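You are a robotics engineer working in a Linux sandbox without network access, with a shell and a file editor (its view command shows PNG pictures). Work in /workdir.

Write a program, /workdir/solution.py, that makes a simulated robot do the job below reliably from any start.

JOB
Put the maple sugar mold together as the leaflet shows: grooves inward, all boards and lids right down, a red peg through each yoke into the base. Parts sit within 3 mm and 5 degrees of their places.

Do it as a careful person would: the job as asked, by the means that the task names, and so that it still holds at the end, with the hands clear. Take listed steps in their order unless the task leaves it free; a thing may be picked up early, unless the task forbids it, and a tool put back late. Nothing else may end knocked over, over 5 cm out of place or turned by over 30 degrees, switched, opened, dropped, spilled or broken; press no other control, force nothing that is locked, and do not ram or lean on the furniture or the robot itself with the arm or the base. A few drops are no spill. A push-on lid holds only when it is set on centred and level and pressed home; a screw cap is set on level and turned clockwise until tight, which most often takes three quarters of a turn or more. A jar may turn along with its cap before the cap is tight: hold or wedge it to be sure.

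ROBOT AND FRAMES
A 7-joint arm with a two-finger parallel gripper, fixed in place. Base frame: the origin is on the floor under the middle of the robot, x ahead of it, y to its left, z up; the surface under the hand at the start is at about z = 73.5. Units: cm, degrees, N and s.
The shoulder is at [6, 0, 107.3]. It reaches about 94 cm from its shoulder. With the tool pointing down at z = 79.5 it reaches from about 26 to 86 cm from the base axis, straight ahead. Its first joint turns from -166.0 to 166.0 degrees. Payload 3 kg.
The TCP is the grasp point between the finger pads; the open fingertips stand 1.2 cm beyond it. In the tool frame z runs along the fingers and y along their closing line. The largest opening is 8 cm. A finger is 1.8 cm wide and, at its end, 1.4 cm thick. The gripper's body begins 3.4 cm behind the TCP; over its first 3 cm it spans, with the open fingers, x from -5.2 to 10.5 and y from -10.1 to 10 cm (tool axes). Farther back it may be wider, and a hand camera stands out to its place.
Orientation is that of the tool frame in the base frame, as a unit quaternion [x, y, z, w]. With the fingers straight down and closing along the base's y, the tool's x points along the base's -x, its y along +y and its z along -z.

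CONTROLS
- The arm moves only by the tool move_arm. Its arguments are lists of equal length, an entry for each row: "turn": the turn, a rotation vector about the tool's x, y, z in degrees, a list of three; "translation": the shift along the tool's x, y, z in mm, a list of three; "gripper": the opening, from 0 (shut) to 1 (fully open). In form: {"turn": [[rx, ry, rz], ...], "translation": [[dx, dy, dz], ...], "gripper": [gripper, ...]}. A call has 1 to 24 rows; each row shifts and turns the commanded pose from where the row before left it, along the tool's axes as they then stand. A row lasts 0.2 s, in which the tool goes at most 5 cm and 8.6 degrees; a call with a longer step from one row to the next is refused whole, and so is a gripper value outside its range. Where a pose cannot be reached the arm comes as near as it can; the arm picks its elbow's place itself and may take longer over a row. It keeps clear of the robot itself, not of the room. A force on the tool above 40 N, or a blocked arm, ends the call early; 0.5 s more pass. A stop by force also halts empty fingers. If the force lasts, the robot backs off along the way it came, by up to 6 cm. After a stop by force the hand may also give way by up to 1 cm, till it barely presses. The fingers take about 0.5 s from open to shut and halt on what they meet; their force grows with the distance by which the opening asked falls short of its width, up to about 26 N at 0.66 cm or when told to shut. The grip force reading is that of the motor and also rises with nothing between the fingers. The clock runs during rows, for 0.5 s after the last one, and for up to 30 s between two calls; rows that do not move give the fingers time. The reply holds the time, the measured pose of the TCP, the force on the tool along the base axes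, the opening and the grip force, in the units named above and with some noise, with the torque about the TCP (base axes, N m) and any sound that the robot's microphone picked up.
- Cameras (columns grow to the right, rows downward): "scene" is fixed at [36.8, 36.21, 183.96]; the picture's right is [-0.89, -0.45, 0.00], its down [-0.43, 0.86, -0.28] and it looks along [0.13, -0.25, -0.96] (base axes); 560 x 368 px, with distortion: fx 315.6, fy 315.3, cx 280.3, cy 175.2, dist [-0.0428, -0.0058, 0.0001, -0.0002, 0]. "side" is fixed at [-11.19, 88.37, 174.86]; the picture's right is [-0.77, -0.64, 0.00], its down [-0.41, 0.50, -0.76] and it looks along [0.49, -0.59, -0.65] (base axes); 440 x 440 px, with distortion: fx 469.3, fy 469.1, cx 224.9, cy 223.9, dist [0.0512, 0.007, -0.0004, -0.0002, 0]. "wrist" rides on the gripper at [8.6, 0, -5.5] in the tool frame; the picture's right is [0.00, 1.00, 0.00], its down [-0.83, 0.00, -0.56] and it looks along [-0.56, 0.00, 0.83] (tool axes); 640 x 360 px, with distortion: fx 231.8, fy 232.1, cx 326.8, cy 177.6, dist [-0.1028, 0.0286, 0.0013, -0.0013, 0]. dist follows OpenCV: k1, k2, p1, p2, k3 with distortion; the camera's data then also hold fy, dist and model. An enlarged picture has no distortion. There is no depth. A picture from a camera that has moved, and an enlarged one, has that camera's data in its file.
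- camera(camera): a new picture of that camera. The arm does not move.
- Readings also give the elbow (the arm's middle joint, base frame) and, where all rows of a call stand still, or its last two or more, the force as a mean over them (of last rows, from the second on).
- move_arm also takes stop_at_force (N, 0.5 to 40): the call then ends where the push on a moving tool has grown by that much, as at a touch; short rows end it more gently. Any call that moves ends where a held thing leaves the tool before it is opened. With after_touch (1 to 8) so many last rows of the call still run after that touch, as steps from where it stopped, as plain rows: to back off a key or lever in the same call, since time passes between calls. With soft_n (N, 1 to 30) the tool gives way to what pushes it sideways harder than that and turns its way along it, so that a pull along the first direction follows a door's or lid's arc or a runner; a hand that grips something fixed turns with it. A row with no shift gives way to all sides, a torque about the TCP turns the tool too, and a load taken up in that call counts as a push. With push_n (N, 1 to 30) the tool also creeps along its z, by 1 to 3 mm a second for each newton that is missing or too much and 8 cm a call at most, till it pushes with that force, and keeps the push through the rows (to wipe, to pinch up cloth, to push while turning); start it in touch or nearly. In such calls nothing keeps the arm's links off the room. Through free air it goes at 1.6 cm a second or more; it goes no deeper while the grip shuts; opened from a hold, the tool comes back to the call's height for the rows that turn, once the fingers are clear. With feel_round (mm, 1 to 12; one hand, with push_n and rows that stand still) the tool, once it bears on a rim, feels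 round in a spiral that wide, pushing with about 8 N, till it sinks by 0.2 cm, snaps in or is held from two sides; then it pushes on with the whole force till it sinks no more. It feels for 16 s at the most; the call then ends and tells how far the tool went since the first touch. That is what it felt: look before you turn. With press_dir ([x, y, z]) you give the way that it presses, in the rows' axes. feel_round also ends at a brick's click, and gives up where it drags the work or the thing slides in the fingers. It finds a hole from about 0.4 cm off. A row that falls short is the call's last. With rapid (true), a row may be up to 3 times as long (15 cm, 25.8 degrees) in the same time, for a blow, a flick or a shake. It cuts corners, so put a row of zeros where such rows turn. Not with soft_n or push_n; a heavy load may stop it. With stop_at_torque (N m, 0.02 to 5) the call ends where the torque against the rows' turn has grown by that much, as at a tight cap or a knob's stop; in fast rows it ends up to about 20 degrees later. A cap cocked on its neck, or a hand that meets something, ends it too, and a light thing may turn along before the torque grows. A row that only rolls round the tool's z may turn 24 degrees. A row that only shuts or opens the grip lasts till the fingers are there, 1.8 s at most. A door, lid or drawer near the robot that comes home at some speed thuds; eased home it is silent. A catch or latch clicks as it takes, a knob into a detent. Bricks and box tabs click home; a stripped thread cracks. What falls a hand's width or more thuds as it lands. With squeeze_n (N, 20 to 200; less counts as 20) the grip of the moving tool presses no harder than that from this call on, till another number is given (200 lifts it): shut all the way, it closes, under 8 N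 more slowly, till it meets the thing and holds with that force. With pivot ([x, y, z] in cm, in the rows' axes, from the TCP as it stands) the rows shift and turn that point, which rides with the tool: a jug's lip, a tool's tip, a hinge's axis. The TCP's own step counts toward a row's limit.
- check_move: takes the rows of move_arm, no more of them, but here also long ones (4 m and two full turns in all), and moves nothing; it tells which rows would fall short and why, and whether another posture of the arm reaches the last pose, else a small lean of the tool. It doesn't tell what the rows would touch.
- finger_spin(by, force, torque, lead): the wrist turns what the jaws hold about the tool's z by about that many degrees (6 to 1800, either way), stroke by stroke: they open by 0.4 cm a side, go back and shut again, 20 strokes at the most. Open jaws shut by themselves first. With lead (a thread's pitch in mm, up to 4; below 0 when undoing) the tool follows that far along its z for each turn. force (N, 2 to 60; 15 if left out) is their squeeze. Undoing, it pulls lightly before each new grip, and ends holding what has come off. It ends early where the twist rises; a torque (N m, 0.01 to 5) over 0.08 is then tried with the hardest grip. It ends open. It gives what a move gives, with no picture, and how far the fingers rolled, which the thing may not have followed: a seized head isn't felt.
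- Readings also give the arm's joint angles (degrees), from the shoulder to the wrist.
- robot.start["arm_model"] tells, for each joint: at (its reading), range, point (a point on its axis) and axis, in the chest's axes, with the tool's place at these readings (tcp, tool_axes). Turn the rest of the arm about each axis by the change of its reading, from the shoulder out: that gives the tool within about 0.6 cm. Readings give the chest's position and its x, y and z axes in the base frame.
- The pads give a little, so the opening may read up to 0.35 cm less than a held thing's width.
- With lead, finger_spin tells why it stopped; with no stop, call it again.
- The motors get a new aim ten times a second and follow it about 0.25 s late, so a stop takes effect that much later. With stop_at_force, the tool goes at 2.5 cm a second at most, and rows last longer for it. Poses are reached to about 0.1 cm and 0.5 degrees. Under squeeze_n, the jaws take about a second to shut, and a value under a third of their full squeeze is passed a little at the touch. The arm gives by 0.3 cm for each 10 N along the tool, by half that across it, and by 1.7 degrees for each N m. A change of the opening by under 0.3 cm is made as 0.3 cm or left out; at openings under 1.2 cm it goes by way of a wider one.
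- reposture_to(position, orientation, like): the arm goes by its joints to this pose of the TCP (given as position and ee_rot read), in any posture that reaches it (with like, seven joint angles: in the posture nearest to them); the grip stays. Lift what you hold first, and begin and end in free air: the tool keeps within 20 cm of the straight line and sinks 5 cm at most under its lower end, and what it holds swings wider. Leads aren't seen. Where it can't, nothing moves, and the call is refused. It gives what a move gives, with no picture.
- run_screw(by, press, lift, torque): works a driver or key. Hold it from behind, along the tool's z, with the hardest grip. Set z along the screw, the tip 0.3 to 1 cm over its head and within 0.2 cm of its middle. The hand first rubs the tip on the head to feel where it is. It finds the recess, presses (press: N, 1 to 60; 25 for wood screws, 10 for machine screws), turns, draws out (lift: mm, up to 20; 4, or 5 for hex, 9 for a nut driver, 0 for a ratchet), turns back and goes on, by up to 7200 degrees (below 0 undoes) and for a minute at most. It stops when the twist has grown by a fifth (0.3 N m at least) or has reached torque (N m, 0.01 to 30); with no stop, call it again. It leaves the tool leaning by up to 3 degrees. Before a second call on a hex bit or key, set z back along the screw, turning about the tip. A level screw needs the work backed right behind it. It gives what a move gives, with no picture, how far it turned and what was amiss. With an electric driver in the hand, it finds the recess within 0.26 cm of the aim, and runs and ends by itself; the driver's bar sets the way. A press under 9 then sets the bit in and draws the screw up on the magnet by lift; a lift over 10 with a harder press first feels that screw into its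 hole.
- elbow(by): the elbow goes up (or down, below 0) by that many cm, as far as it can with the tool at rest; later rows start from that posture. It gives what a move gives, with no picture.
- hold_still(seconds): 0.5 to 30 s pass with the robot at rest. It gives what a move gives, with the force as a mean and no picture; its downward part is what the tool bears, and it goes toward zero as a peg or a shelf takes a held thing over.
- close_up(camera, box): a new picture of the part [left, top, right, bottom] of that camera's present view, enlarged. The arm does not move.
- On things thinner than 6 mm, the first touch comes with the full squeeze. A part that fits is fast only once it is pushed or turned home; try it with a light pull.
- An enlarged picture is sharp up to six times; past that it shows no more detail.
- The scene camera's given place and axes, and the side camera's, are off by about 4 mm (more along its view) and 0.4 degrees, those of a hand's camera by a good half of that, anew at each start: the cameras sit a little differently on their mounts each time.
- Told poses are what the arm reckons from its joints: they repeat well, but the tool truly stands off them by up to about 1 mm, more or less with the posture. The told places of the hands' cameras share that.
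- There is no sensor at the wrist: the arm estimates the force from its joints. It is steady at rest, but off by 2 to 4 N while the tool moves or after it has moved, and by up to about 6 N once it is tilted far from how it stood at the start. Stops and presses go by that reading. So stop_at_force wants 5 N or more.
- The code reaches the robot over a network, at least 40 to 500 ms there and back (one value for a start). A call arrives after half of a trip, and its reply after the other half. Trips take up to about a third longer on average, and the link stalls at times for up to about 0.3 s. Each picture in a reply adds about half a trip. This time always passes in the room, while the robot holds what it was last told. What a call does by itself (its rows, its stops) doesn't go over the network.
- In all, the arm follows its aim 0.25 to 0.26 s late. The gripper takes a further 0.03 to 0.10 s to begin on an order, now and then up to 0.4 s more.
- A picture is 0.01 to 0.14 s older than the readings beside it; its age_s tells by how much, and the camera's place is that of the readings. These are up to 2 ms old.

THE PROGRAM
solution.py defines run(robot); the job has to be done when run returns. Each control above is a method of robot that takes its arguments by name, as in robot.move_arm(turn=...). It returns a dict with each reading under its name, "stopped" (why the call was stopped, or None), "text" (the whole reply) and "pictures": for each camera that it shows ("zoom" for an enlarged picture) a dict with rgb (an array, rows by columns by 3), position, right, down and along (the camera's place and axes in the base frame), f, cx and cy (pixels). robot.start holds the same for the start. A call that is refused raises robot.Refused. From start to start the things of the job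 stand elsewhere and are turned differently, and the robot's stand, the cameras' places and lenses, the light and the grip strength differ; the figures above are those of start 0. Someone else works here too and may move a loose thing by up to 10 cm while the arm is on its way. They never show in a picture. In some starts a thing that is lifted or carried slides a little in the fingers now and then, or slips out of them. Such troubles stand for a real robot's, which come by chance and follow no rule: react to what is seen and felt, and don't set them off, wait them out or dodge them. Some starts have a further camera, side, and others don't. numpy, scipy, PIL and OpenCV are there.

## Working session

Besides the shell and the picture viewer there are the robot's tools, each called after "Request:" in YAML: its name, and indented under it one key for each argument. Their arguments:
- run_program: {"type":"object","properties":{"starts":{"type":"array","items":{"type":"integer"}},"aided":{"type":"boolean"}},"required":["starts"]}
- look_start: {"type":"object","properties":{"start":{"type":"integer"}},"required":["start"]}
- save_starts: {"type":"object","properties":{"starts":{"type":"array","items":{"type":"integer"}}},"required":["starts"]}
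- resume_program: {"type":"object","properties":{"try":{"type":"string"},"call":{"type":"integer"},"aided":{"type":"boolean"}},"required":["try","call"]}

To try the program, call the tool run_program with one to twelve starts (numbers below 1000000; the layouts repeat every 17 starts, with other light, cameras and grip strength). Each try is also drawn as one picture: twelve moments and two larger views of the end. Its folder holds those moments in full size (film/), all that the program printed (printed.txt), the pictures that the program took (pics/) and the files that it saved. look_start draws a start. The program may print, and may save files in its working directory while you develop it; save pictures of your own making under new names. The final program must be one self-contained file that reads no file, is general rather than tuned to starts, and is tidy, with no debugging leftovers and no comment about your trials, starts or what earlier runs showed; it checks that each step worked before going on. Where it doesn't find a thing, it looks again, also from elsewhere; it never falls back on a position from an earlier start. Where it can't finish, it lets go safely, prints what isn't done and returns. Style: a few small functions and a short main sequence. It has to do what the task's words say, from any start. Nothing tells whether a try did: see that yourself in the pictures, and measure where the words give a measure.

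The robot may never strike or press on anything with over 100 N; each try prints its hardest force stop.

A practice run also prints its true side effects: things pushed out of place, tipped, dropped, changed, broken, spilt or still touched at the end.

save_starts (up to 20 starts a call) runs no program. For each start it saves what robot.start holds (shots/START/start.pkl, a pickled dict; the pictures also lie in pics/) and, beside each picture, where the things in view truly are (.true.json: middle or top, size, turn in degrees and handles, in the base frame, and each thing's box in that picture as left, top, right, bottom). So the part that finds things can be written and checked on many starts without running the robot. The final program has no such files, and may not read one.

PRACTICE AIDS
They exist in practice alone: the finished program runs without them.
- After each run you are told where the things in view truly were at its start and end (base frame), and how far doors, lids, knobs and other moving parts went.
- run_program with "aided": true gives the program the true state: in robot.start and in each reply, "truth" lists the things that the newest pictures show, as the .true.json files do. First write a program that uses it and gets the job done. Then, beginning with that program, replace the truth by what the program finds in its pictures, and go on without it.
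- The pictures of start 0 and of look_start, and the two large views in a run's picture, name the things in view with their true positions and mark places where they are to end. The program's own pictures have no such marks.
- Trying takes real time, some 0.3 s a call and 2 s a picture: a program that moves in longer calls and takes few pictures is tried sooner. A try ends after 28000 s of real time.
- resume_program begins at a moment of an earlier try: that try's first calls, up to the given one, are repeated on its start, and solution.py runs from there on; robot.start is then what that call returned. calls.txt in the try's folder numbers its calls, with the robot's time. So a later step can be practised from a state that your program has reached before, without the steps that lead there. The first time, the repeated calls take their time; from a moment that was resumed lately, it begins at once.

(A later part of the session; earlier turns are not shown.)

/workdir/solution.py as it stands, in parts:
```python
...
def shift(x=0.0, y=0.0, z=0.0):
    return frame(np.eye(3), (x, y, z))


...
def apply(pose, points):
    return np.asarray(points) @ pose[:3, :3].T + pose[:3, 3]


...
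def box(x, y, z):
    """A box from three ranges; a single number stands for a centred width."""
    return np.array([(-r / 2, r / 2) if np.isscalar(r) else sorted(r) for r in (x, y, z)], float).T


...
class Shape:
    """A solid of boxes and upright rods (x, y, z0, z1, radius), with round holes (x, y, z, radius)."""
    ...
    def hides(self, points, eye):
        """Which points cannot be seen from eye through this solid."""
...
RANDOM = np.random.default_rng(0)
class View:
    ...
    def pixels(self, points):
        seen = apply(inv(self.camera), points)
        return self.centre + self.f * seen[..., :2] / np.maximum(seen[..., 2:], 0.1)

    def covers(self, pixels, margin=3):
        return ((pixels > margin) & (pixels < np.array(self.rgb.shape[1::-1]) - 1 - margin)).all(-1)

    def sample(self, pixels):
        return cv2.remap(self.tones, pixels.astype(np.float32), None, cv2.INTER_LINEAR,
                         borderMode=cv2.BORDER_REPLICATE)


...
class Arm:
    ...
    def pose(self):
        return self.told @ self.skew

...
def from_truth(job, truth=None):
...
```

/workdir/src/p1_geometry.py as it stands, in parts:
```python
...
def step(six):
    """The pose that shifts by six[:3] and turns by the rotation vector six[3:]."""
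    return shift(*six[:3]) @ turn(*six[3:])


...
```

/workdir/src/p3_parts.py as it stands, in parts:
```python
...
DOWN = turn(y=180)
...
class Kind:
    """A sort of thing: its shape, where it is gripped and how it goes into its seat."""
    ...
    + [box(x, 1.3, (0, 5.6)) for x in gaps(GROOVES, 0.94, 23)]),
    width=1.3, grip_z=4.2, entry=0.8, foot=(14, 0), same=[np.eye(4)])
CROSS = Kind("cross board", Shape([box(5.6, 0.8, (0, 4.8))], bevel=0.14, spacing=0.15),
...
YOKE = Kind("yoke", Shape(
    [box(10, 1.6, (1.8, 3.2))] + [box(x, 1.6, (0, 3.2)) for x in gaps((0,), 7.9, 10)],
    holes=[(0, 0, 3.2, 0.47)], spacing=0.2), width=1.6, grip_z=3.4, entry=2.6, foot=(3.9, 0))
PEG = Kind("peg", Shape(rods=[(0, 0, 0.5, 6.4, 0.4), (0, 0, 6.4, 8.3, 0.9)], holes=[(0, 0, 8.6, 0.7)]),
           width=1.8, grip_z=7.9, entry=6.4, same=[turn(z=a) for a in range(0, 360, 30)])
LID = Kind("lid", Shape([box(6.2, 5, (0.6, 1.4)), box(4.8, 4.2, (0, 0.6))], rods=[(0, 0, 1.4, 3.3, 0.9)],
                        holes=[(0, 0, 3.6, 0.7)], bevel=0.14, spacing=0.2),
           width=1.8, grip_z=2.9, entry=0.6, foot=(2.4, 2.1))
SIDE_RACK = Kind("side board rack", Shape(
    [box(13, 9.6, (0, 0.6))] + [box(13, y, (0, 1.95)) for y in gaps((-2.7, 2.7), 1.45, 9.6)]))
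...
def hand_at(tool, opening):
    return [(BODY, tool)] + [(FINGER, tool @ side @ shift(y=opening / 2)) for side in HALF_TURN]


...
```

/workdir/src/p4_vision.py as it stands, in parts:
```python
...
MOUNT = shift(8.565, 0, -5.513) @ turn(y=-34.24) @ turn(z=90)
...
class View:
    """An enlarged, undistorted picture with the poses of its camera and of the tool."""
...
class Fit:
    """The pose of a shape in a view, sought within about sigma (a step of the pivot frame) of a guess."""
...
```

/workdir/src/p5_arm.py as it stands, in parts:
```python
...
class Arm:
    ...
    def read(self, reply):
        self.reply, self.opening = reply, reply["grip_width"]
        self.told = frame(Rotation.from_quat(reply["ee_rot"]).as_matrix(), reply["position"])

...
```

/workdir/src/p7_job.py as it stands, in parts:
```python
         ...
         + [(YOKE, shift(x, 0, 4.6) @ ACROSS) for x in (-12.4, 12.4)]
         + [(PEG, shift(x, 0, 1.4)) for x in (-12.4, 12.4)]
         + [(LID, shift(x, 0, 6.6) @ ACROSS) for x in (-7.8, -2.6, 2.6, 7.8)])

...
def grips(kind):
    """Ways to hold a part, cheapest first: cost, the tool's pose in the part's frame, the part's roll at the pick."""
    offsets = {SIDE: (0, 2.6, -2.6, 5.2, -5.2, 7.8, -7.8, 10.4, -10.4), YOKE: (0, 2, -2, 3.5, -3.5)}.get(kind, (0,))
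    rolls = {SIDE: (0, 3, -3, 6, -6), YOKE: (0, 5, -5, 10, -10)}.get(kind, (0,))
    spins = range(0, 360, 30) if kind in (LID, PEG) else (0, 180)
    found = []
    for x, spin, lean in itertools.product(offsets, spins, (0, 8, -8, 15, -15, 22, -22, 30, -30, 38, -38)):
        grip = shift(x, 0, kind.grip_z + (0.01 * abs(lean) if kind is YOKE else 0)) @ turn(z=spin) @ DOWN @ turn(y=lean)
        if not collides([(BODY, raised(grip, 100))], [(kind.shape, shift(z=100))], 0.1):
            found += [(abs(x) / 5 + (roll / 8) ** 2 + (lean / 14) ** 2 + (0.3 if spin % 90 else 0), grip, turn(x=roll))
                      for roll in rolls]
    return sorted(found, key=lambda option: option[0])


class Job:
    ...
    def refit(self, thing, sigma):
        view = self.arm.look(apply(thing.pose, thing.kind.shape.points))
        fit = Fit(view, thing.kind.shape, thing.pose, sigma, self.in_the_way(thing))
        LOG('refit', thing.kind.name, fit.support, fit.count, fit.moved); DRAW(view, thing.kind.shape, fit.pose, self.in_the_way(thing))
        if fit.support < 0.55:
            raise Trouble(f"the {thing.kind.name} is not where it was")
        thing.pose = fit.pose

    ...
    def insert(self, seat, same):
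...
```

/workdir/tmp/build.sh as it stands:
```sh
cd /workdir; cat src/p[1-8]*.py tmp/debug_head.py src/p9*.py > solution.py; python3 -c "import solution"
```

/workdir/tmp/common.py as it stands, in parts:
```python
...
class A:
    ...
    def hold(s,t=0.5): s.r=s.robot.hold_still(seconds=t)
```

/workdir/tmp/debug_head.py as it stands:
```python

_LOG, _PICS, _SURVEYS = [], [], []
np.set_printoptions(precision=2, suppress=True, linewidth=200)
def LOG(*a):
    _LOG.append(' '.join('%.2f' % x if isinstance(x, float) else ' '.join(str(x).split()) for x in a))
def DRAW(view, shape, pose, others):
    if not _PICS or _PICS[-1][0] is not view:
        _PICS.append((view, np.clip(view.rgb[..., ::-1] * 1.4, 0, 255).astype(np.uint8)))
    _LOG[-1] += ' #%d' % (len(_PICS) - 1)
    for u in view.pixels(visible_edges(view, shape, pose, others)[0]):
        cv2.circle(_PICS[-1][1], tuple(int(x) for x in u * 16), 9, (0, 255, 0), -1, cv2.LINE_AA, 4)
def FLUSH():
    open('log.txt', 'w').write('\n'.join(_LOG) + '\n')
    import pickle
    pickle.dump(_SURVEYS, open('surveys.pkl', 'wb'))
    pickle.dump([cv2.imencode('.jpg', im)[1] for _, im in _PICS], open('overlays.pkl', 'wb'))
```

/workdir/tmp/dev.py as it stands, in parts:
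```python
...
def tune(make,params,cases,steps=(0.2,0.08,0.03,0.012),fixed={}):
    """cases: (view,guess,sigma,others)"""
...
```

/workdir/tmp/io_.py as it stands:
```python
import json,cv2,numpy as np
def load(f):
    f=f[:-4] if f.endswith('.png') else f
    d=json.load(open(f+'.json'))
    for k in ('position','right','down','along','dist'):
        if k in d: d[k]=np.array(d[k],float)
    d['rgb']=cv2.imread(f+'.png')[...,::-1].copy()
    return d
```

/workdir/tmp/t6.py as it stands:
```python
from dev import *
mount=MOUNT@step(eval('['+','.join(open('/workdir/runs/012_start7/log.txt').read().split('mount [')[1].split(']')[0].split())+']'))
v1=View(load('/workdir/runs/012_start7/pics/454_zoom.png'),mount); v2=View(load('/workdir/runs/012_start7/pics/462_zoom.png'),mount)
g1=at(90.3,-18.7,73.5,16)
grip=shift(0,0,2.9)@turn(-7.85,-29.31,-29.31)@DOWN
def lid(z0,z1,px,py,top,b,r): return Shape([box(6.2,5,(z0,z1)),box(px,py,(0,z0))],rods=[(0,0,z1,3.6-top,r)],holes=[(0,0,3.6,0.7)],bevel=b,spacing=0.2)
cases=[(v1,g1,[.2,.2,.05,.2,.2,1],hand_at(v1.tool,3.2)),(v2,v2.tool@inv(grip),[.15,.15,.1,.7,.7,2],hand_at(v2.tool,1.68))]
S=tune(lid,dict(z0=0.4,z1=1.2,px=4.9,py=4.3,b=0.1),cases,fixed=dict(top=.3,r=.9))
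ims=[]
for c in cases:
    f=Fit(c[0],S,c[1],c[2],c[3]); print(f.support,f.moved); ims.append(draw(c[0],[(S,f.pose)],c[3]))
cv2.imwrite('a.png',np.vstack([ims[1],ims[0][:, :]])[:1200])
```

View /workdir/tmp/a.png

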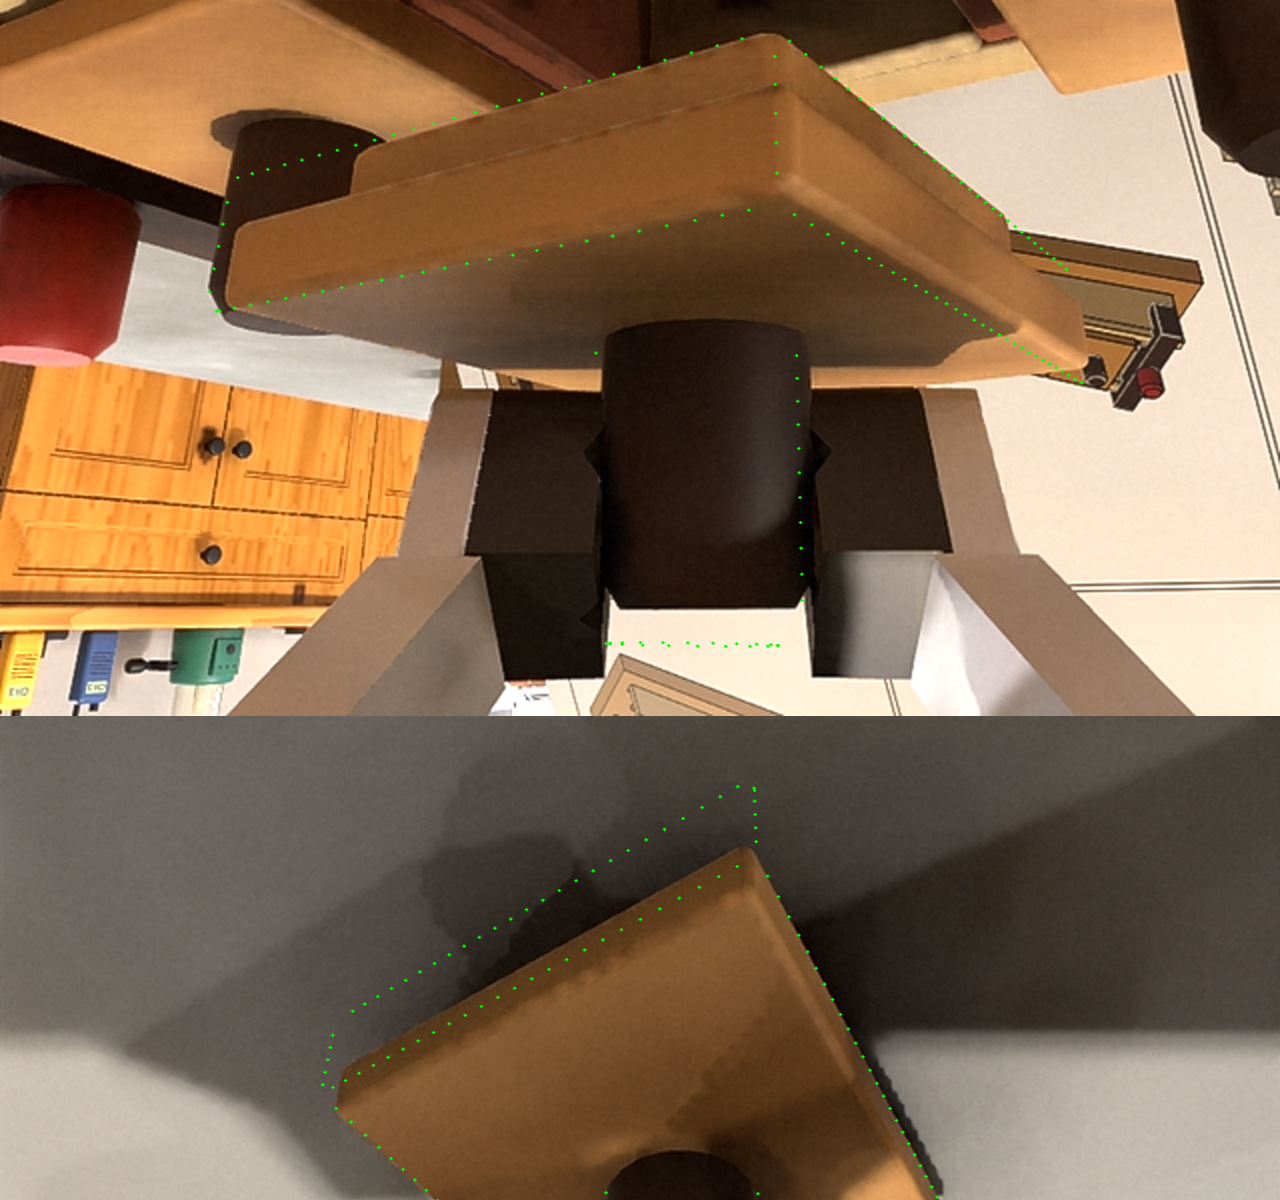

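```bash
cd /workdir/tmp; sed -i 's/^S=tune.*/S=tune(lid,dict(z1=1.6,px=4.8,py=4.2),cases,steps=(0.08,0.05,0.03,0.012),fixed=dict(z0=0.8,top=.2,r=.9,b=.12))/; s/^cv2.imwrite.*/mont("a.png",ims,1,960,540)/' t6.py; python3 t6.py
```

```text
lid {'z1': 1.451, 'px': 4.773, 'py': 4.1} 0.508
0.8773584905660378 [ 0.021  0.01   0.117 -0.207 -0.12   0.115]
0.6515837104072398 [-0.078  0.066 -0.213 -0.825  0.8    1.5  ]
```

View /workdir/tmp/a.png

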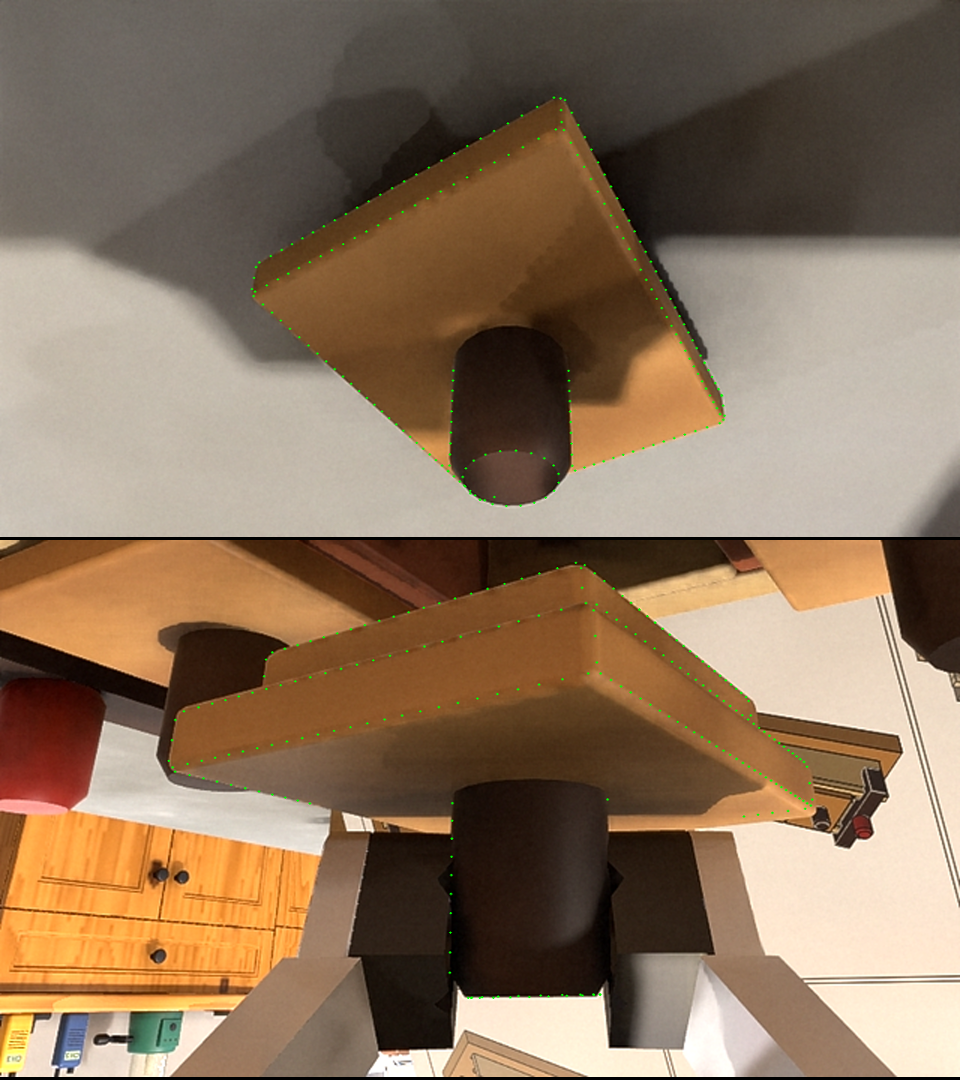

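```bash
cd /workdir/tmp; cat > t7.py <<'E'
from dev import *
import re
def vec(s): return np.array(s.split(),float)
cases=[]
for r in ('012_start6','012_start7'):
    log=open(f'/workdir/runs/{r}/log.txt').read(); Z=sorted(glob.glob(f'/workdir/runs/{r}/pics/*zoom.png'))
    mount=MOUNT@step(vec(log.split('mount [')[1].split(']')[0]))
    for m in re.finditer(r'add \d+ lid \[(.*?)\] grip \[(.*?)\].*?refit.*?#(\d+).*?hold.*?#(\d+)',log,re.S):
        v1,v2=(View(load(Z[9+int(m[k])]),mount) for k in (3,4)); grip=step(vec(m[2]))@DOWN
        cases+=[(v1,step(vec(m[1])),[.2,.2,.2,.1,.1,1],hand_at(v1.tool,3.2)),(v2,v2.tool@inv(grip),[.15,.15,.15,.5,.5,1],hand_at(v2.tool,1.7))]
def lid(z0,z1,px,py,top,b,r,rr): return Shape([box(6.2,5,(z0,z1)),box(px,py,(0,z0))],rods=[(0,0,z1,3.6-top,r)],holes=[(0,0,3.6,rr)],bevel=b,spacing=0.25)
S=tune(lid,dict(z0=0.8,z1=1.55,px=4.78,py=4.15,b=.12,rr=.7),cases,steps=(0.05,0.025),fixed=dict(top=.2,r=.9))
for c in cases:
    f=Fit(c[0],S,c[1],c[2],c[3]); print(round(f.support,2),f.moved.round(2))
E
time python3 t7.py
```

```text
lid {'z0': 0.794, 'z1': 1.502, 'px': 4.757, 'py': 4.179, 'b': 0.123, 'rr': 0.7} 0.593
0.86 [0.06 0.08 0.08 0.03 0.01 0.48]
0.71 [-0.04  0.04 -0.02 -0.32  0.53 -0.07]
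0.85 [0.02 0.09 0.09 0.04 0.03 0.14]
0.7 [-0.07  0.05 -0.03 -0.3   0.5  -0.11]
0.82 [-0.07  0.12  0.09 -0.01 -0.01  0.35]
0.74 [-0.08 -0.01 -0.01  0.3   0.32 -0.15]
0.83 [ 0.04  0.08  0.08  0.03  0.03 -0.04]
0.71 [-0.06  0.04 -0.07 -0.41  0.21  0.54]
0.82 [-0.04 -0.    0.06 -0.03 -0.02 -0.38]
0.75 [-0.05 -0.03 -0.09  0.26  0.    0.03]
0.83 [ 0.08 -0.06  0.07  0.05  0.01  0.41]
0.72 [ 0.04 -0.03  0.01 -0.07  0.12  0.06]
0.87 [0.01 0.03 0.05 0.02 0.02 0.15]
0.73 [-0.01  0.04 -0.03 -0.21  0.47 -0.24]
0.74 [ 0.04  0.    0.08 -0.02  0.04  0.18]
0.64 [-0.06  0.07 -0.21  0.43  0.65  1.98]
real	0m20.083s
user	0m20.240s
sys	0m0.147s
```

```bash
cd /workdir && python3 - <<'E'
p='src/p3_parts.py'; s=open(p).read()
a=s.index('LID = Kind'); b=s.index('SIDE_RACK =')
s=s[:a]+'''LID = Kind("lid", Shape([box(6.2, 5, (0.8, 1.5)), box(4.76, 4.16, (0, 0.8))], rods=[(0, 0, 1.5, 3.4, 0.9)],
                        holes=[(0, 0, 3.6, 0.7)], bevel=0.12, spacing=0.2),
           width=1.8, grip_z=3.0, entry=0.8, foot=(2.4, 2.1))
'''+s[b:]
s=s.replace("width=1.3, grip_z=4.2","width=1.3, grip_z=4.7")
open(p,'w').write(s)
p='src/p7_job.py'; s=open(p).read()
s=s.replace("shift(x, 0, 6.6)","shift(x, 0, 6.4)").replace("shift(x, 0, 1.4)","shift(x, 0, 1.3)").replace("if kind is YOKE else 0)) @","if kind in (YOKE, LID) else 0)) @")
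open(p,'w').write(s)
E
bash tmp/build.sh; cp solution.py tmp/old_solution.py; cd tmp; cat > col.py <<'E'
import sys,pickle,glob; sys.path.insert(0,'/workdir/tmp')
from old_solution import *
import matplotlib; matplotlib.use('Agg'); import matplotlib.pyplot as plt
class R: pass
def mk(v):
    w=View.__new__(View); w.rgb,w.tool,w.camera,w.f,w.centre=v
    w.tones=np.log(cv2.GaussianBlur(w.rgb.astype(np.float32),(0,0),0.7)+6)@np.array([[1/3,1/3,1/3],[1,-1,0],[0,1,-1]],np.float32).T
    return w
D={}
for f in sorted(glob.glob('/workdir/runs/01[12]*/surveys.pkl')):
    views,truth=pickle.load(open(f,'rb'))[0]
    job=R(); job.loose=[]; job.base=None; from_truth(job,truth); T=[job.base]+job.loose
    for v in map(mk,views):
        eye=v.camera[:3,3]; S=[(t.kind.shape,t.pose) for t in T]+hand_at(v.tool,8)
        def vis(P):
            k=v.covers(v.pixels(P))
            for s,p in S: k&=~s.hides(apply(inv(p),P),apply(inv(p),eye))
            return P[k]
        c=np.array([t.pose[:3,3] for t in T]); w=RANDOM.dirichlet(np.ones(len(c))*.15,600)@c; w[:,2]=73.55
        tb=v.sample(v.pixels(vis(w))[None])[0]
        if len(tb)<150: continue
        ref=np.median(tb,0); D.setdefault('table',[]).append(tb-ref)
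        for t in T:
            sh=t.kind.shape
            for bx in sh.boxes:
                P=RANDOM.uniform(bx[0]+.15,np.maximum(bx[1]-.15,bx[0]+.16),(40,3)); ax=RANDOM.integers(3,size=40); sd=RANDOM.integers(2,size=40)
                P[np.arange(40),ax]=bx[sd,ax]+(sd*2-1)*.02; P=vis(apply(t.pose,P))
                if len(P): D.setdefault(t.kind.name,[]).append(v.sample(v.pixels(P)[None])[0]-ref)
            if t.kind is PEG:
                P=apply(t.pose,[(0,0,7.3),(0,0,7.8)]); P=P[v.covers(v.pixels(P))]
                if len(P): D.setdefault('peg',[]).append(v.sample(v.pixels(P)[None])[0]-ref)
    print(f[-22:],np.exp(ref[0]).round(),ref[1:].round(2))
fig,ax=plt.subplots(1,2,figsize=(14,7))
for k,L in D.items():
    A=np.concatenate(L); print(k,len(A),np.percentile(A,[5,50,95],axis=0).T.round(2).tolist()); A=A[RANDOM.permutation(len(A))[:700]]
    ax[0].plot(A[:,1],A[:,2],'.',ms=2,label=k); ax[1].plot(A[:,1]+A[:,2],A[:,0],'.',ms=2)
ax[0].legend(markerscale=6); ax[0].set_xlabel('r-g'); ax[0].set_ylabel('g-b'); ax[1].set_xlabel('r-b'); ax[1].set_ylabel('light'); plt.tight_layout(); plt.savefig('a.png',dpi=85)
E
python3 col.py
```

```text
Traceback (most recent call last):
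  File "/workdir/tmp/col.py", line 3, in <module>
    import matplotlib; matplotlib.use('Agg'); import matplotlib.pyplot as plt
    ^^^^^^^^^^^^^^^^^
ModuleNotFoundError: No module named 'matplotlib'
```

View /workdir/tmp/a.png

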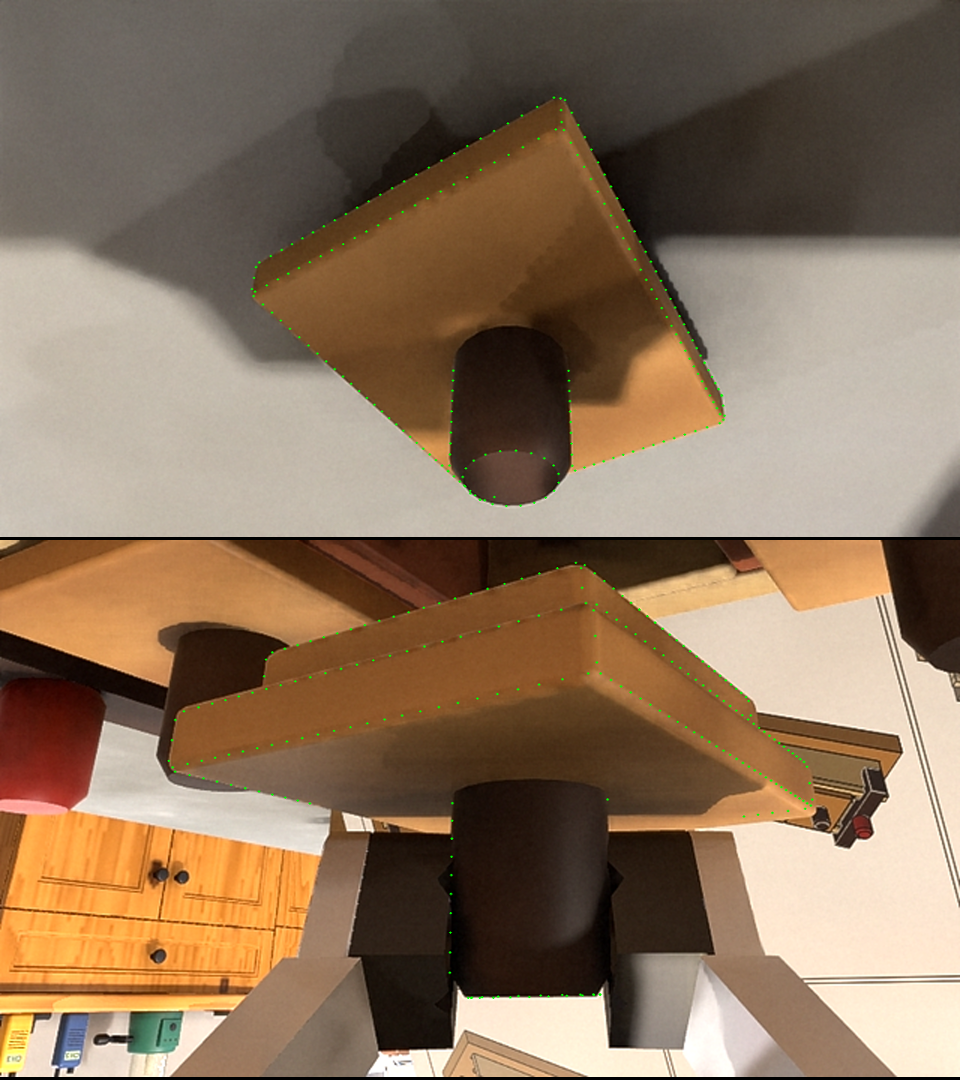

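```bash
cd /workdir/tmp; python3 - <<'E'
s=open('col.py').read().replace("import matplotlib; matplotlib.use('Agg'); import matplotlib.pyplot as plt\n","")
s=s[:s.index('fig,ax=')]+'''im=np.full((500,1100,3),255,np.uint8); C=[(0,0,0),(0,140,255),(0,200,200),(0,0,200),(200,0,0),(200,0,200),(0,160,0),(200,200,0),(120,120,120),(100,50,150)]
for x in np.arange(0,1.6,.2): cv2.line(im,(int(80+x*300),0),(int(80+x*300),500),(225,)*3)
for x in np.arange(0,1.2,.2): cv2.line(im,(0,int(420-x*400)),(600,int(420-x*400)),(225,)*3)
for i,(k,L) in enumerate(D.items()):
    A=np.concatenate(L); print(k,len(A),np.percentile(A.astype(float),[5,50,95],axis=0).T.round(2).tolist()); A=A[RANDOM.permutation(len(A))[:700]]
    cv2.putText(im,k,(430,20+i*16),0,.5,C[i],1)
    for a in A: cv2.circle(im,(int(80+a[1]*300),int(420-a[2]*400)),1,C[i],-1); cv2.circle(im,(int(680+(a[1]+a[2])*230),int(120-a[0]*150)),1,C[i],-1)
cv2.imwrite('a.png',im)
'''
open('col.py','w').write(s)
E
python3 col.py
```

```text
011_start0/surveys.pkl 99.0 [0.03 0.1 ]
011_start2/surveys.pkl 108.0 [0.07 0.13]
012_start1/surveys.pkl 120.0 [-0.02 -0.  ]
012_start3/surveys.pkl 104.0 [0.03 0.1 ]
012_start4/surveys.pkl 132.0 [0.04 0.15]
012_start5/surveys.pkl 107.0 [-0.02  0.06]
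012_start6/surveys.pkl 123.0 [0.03 0.08]
012_start7/surveys.pkl 115.0 [0.04 0.07]
table 8073 [[-0.53, 0.0, 0.15], [-0.02, 0.0, 0.07], [-0.02, 0.0, 0.05]]
base 1772 [[-0.97, -0.29, -0.02], [0.05, 0.28, 0.33], [0.04, 0.33, 0.45]]
side board 4628 [[-1.22, -0.21, 0.26], [0.05, 0.16, 0.28], [0.08, 0.27, 0.5]]
yoke 1894 [[-1.37, -0.72, -0.05], [-0.01, 0.09, 0.23], [-0.03, 0.02, 0.12]]
peg 70 [[-1.05, -0.55, -0.17], [0.58, 0.96, 1.07], [0.03, 0.11, 0.19]]
lid 1859 [[-0.96, -0.29, -0.02], [0.05, 0.24, 0.32], [0.04, 0.29, 0.45]]
side board rack 632 [[-1.91, -1.1, -0.63], [0.09, 0.26, 0.37], [0.06, 0.22, 0.43]]
cross board rack 1942 [[-1.46, -0.71, -0.15], [0.02, 0.22, 0.41], [0.0, 0.14, 0.34]]
peg block 277 [[-1.15, -0.62, -0.13], [0.04, 0.27, 0.38], [0.01, 0.19, 0.36]]
cross board 1529 [[-1.66, -0.78, -0.24], [0.25, 0.48, 0.74], [0.11, 0.28, 0.61]]
```

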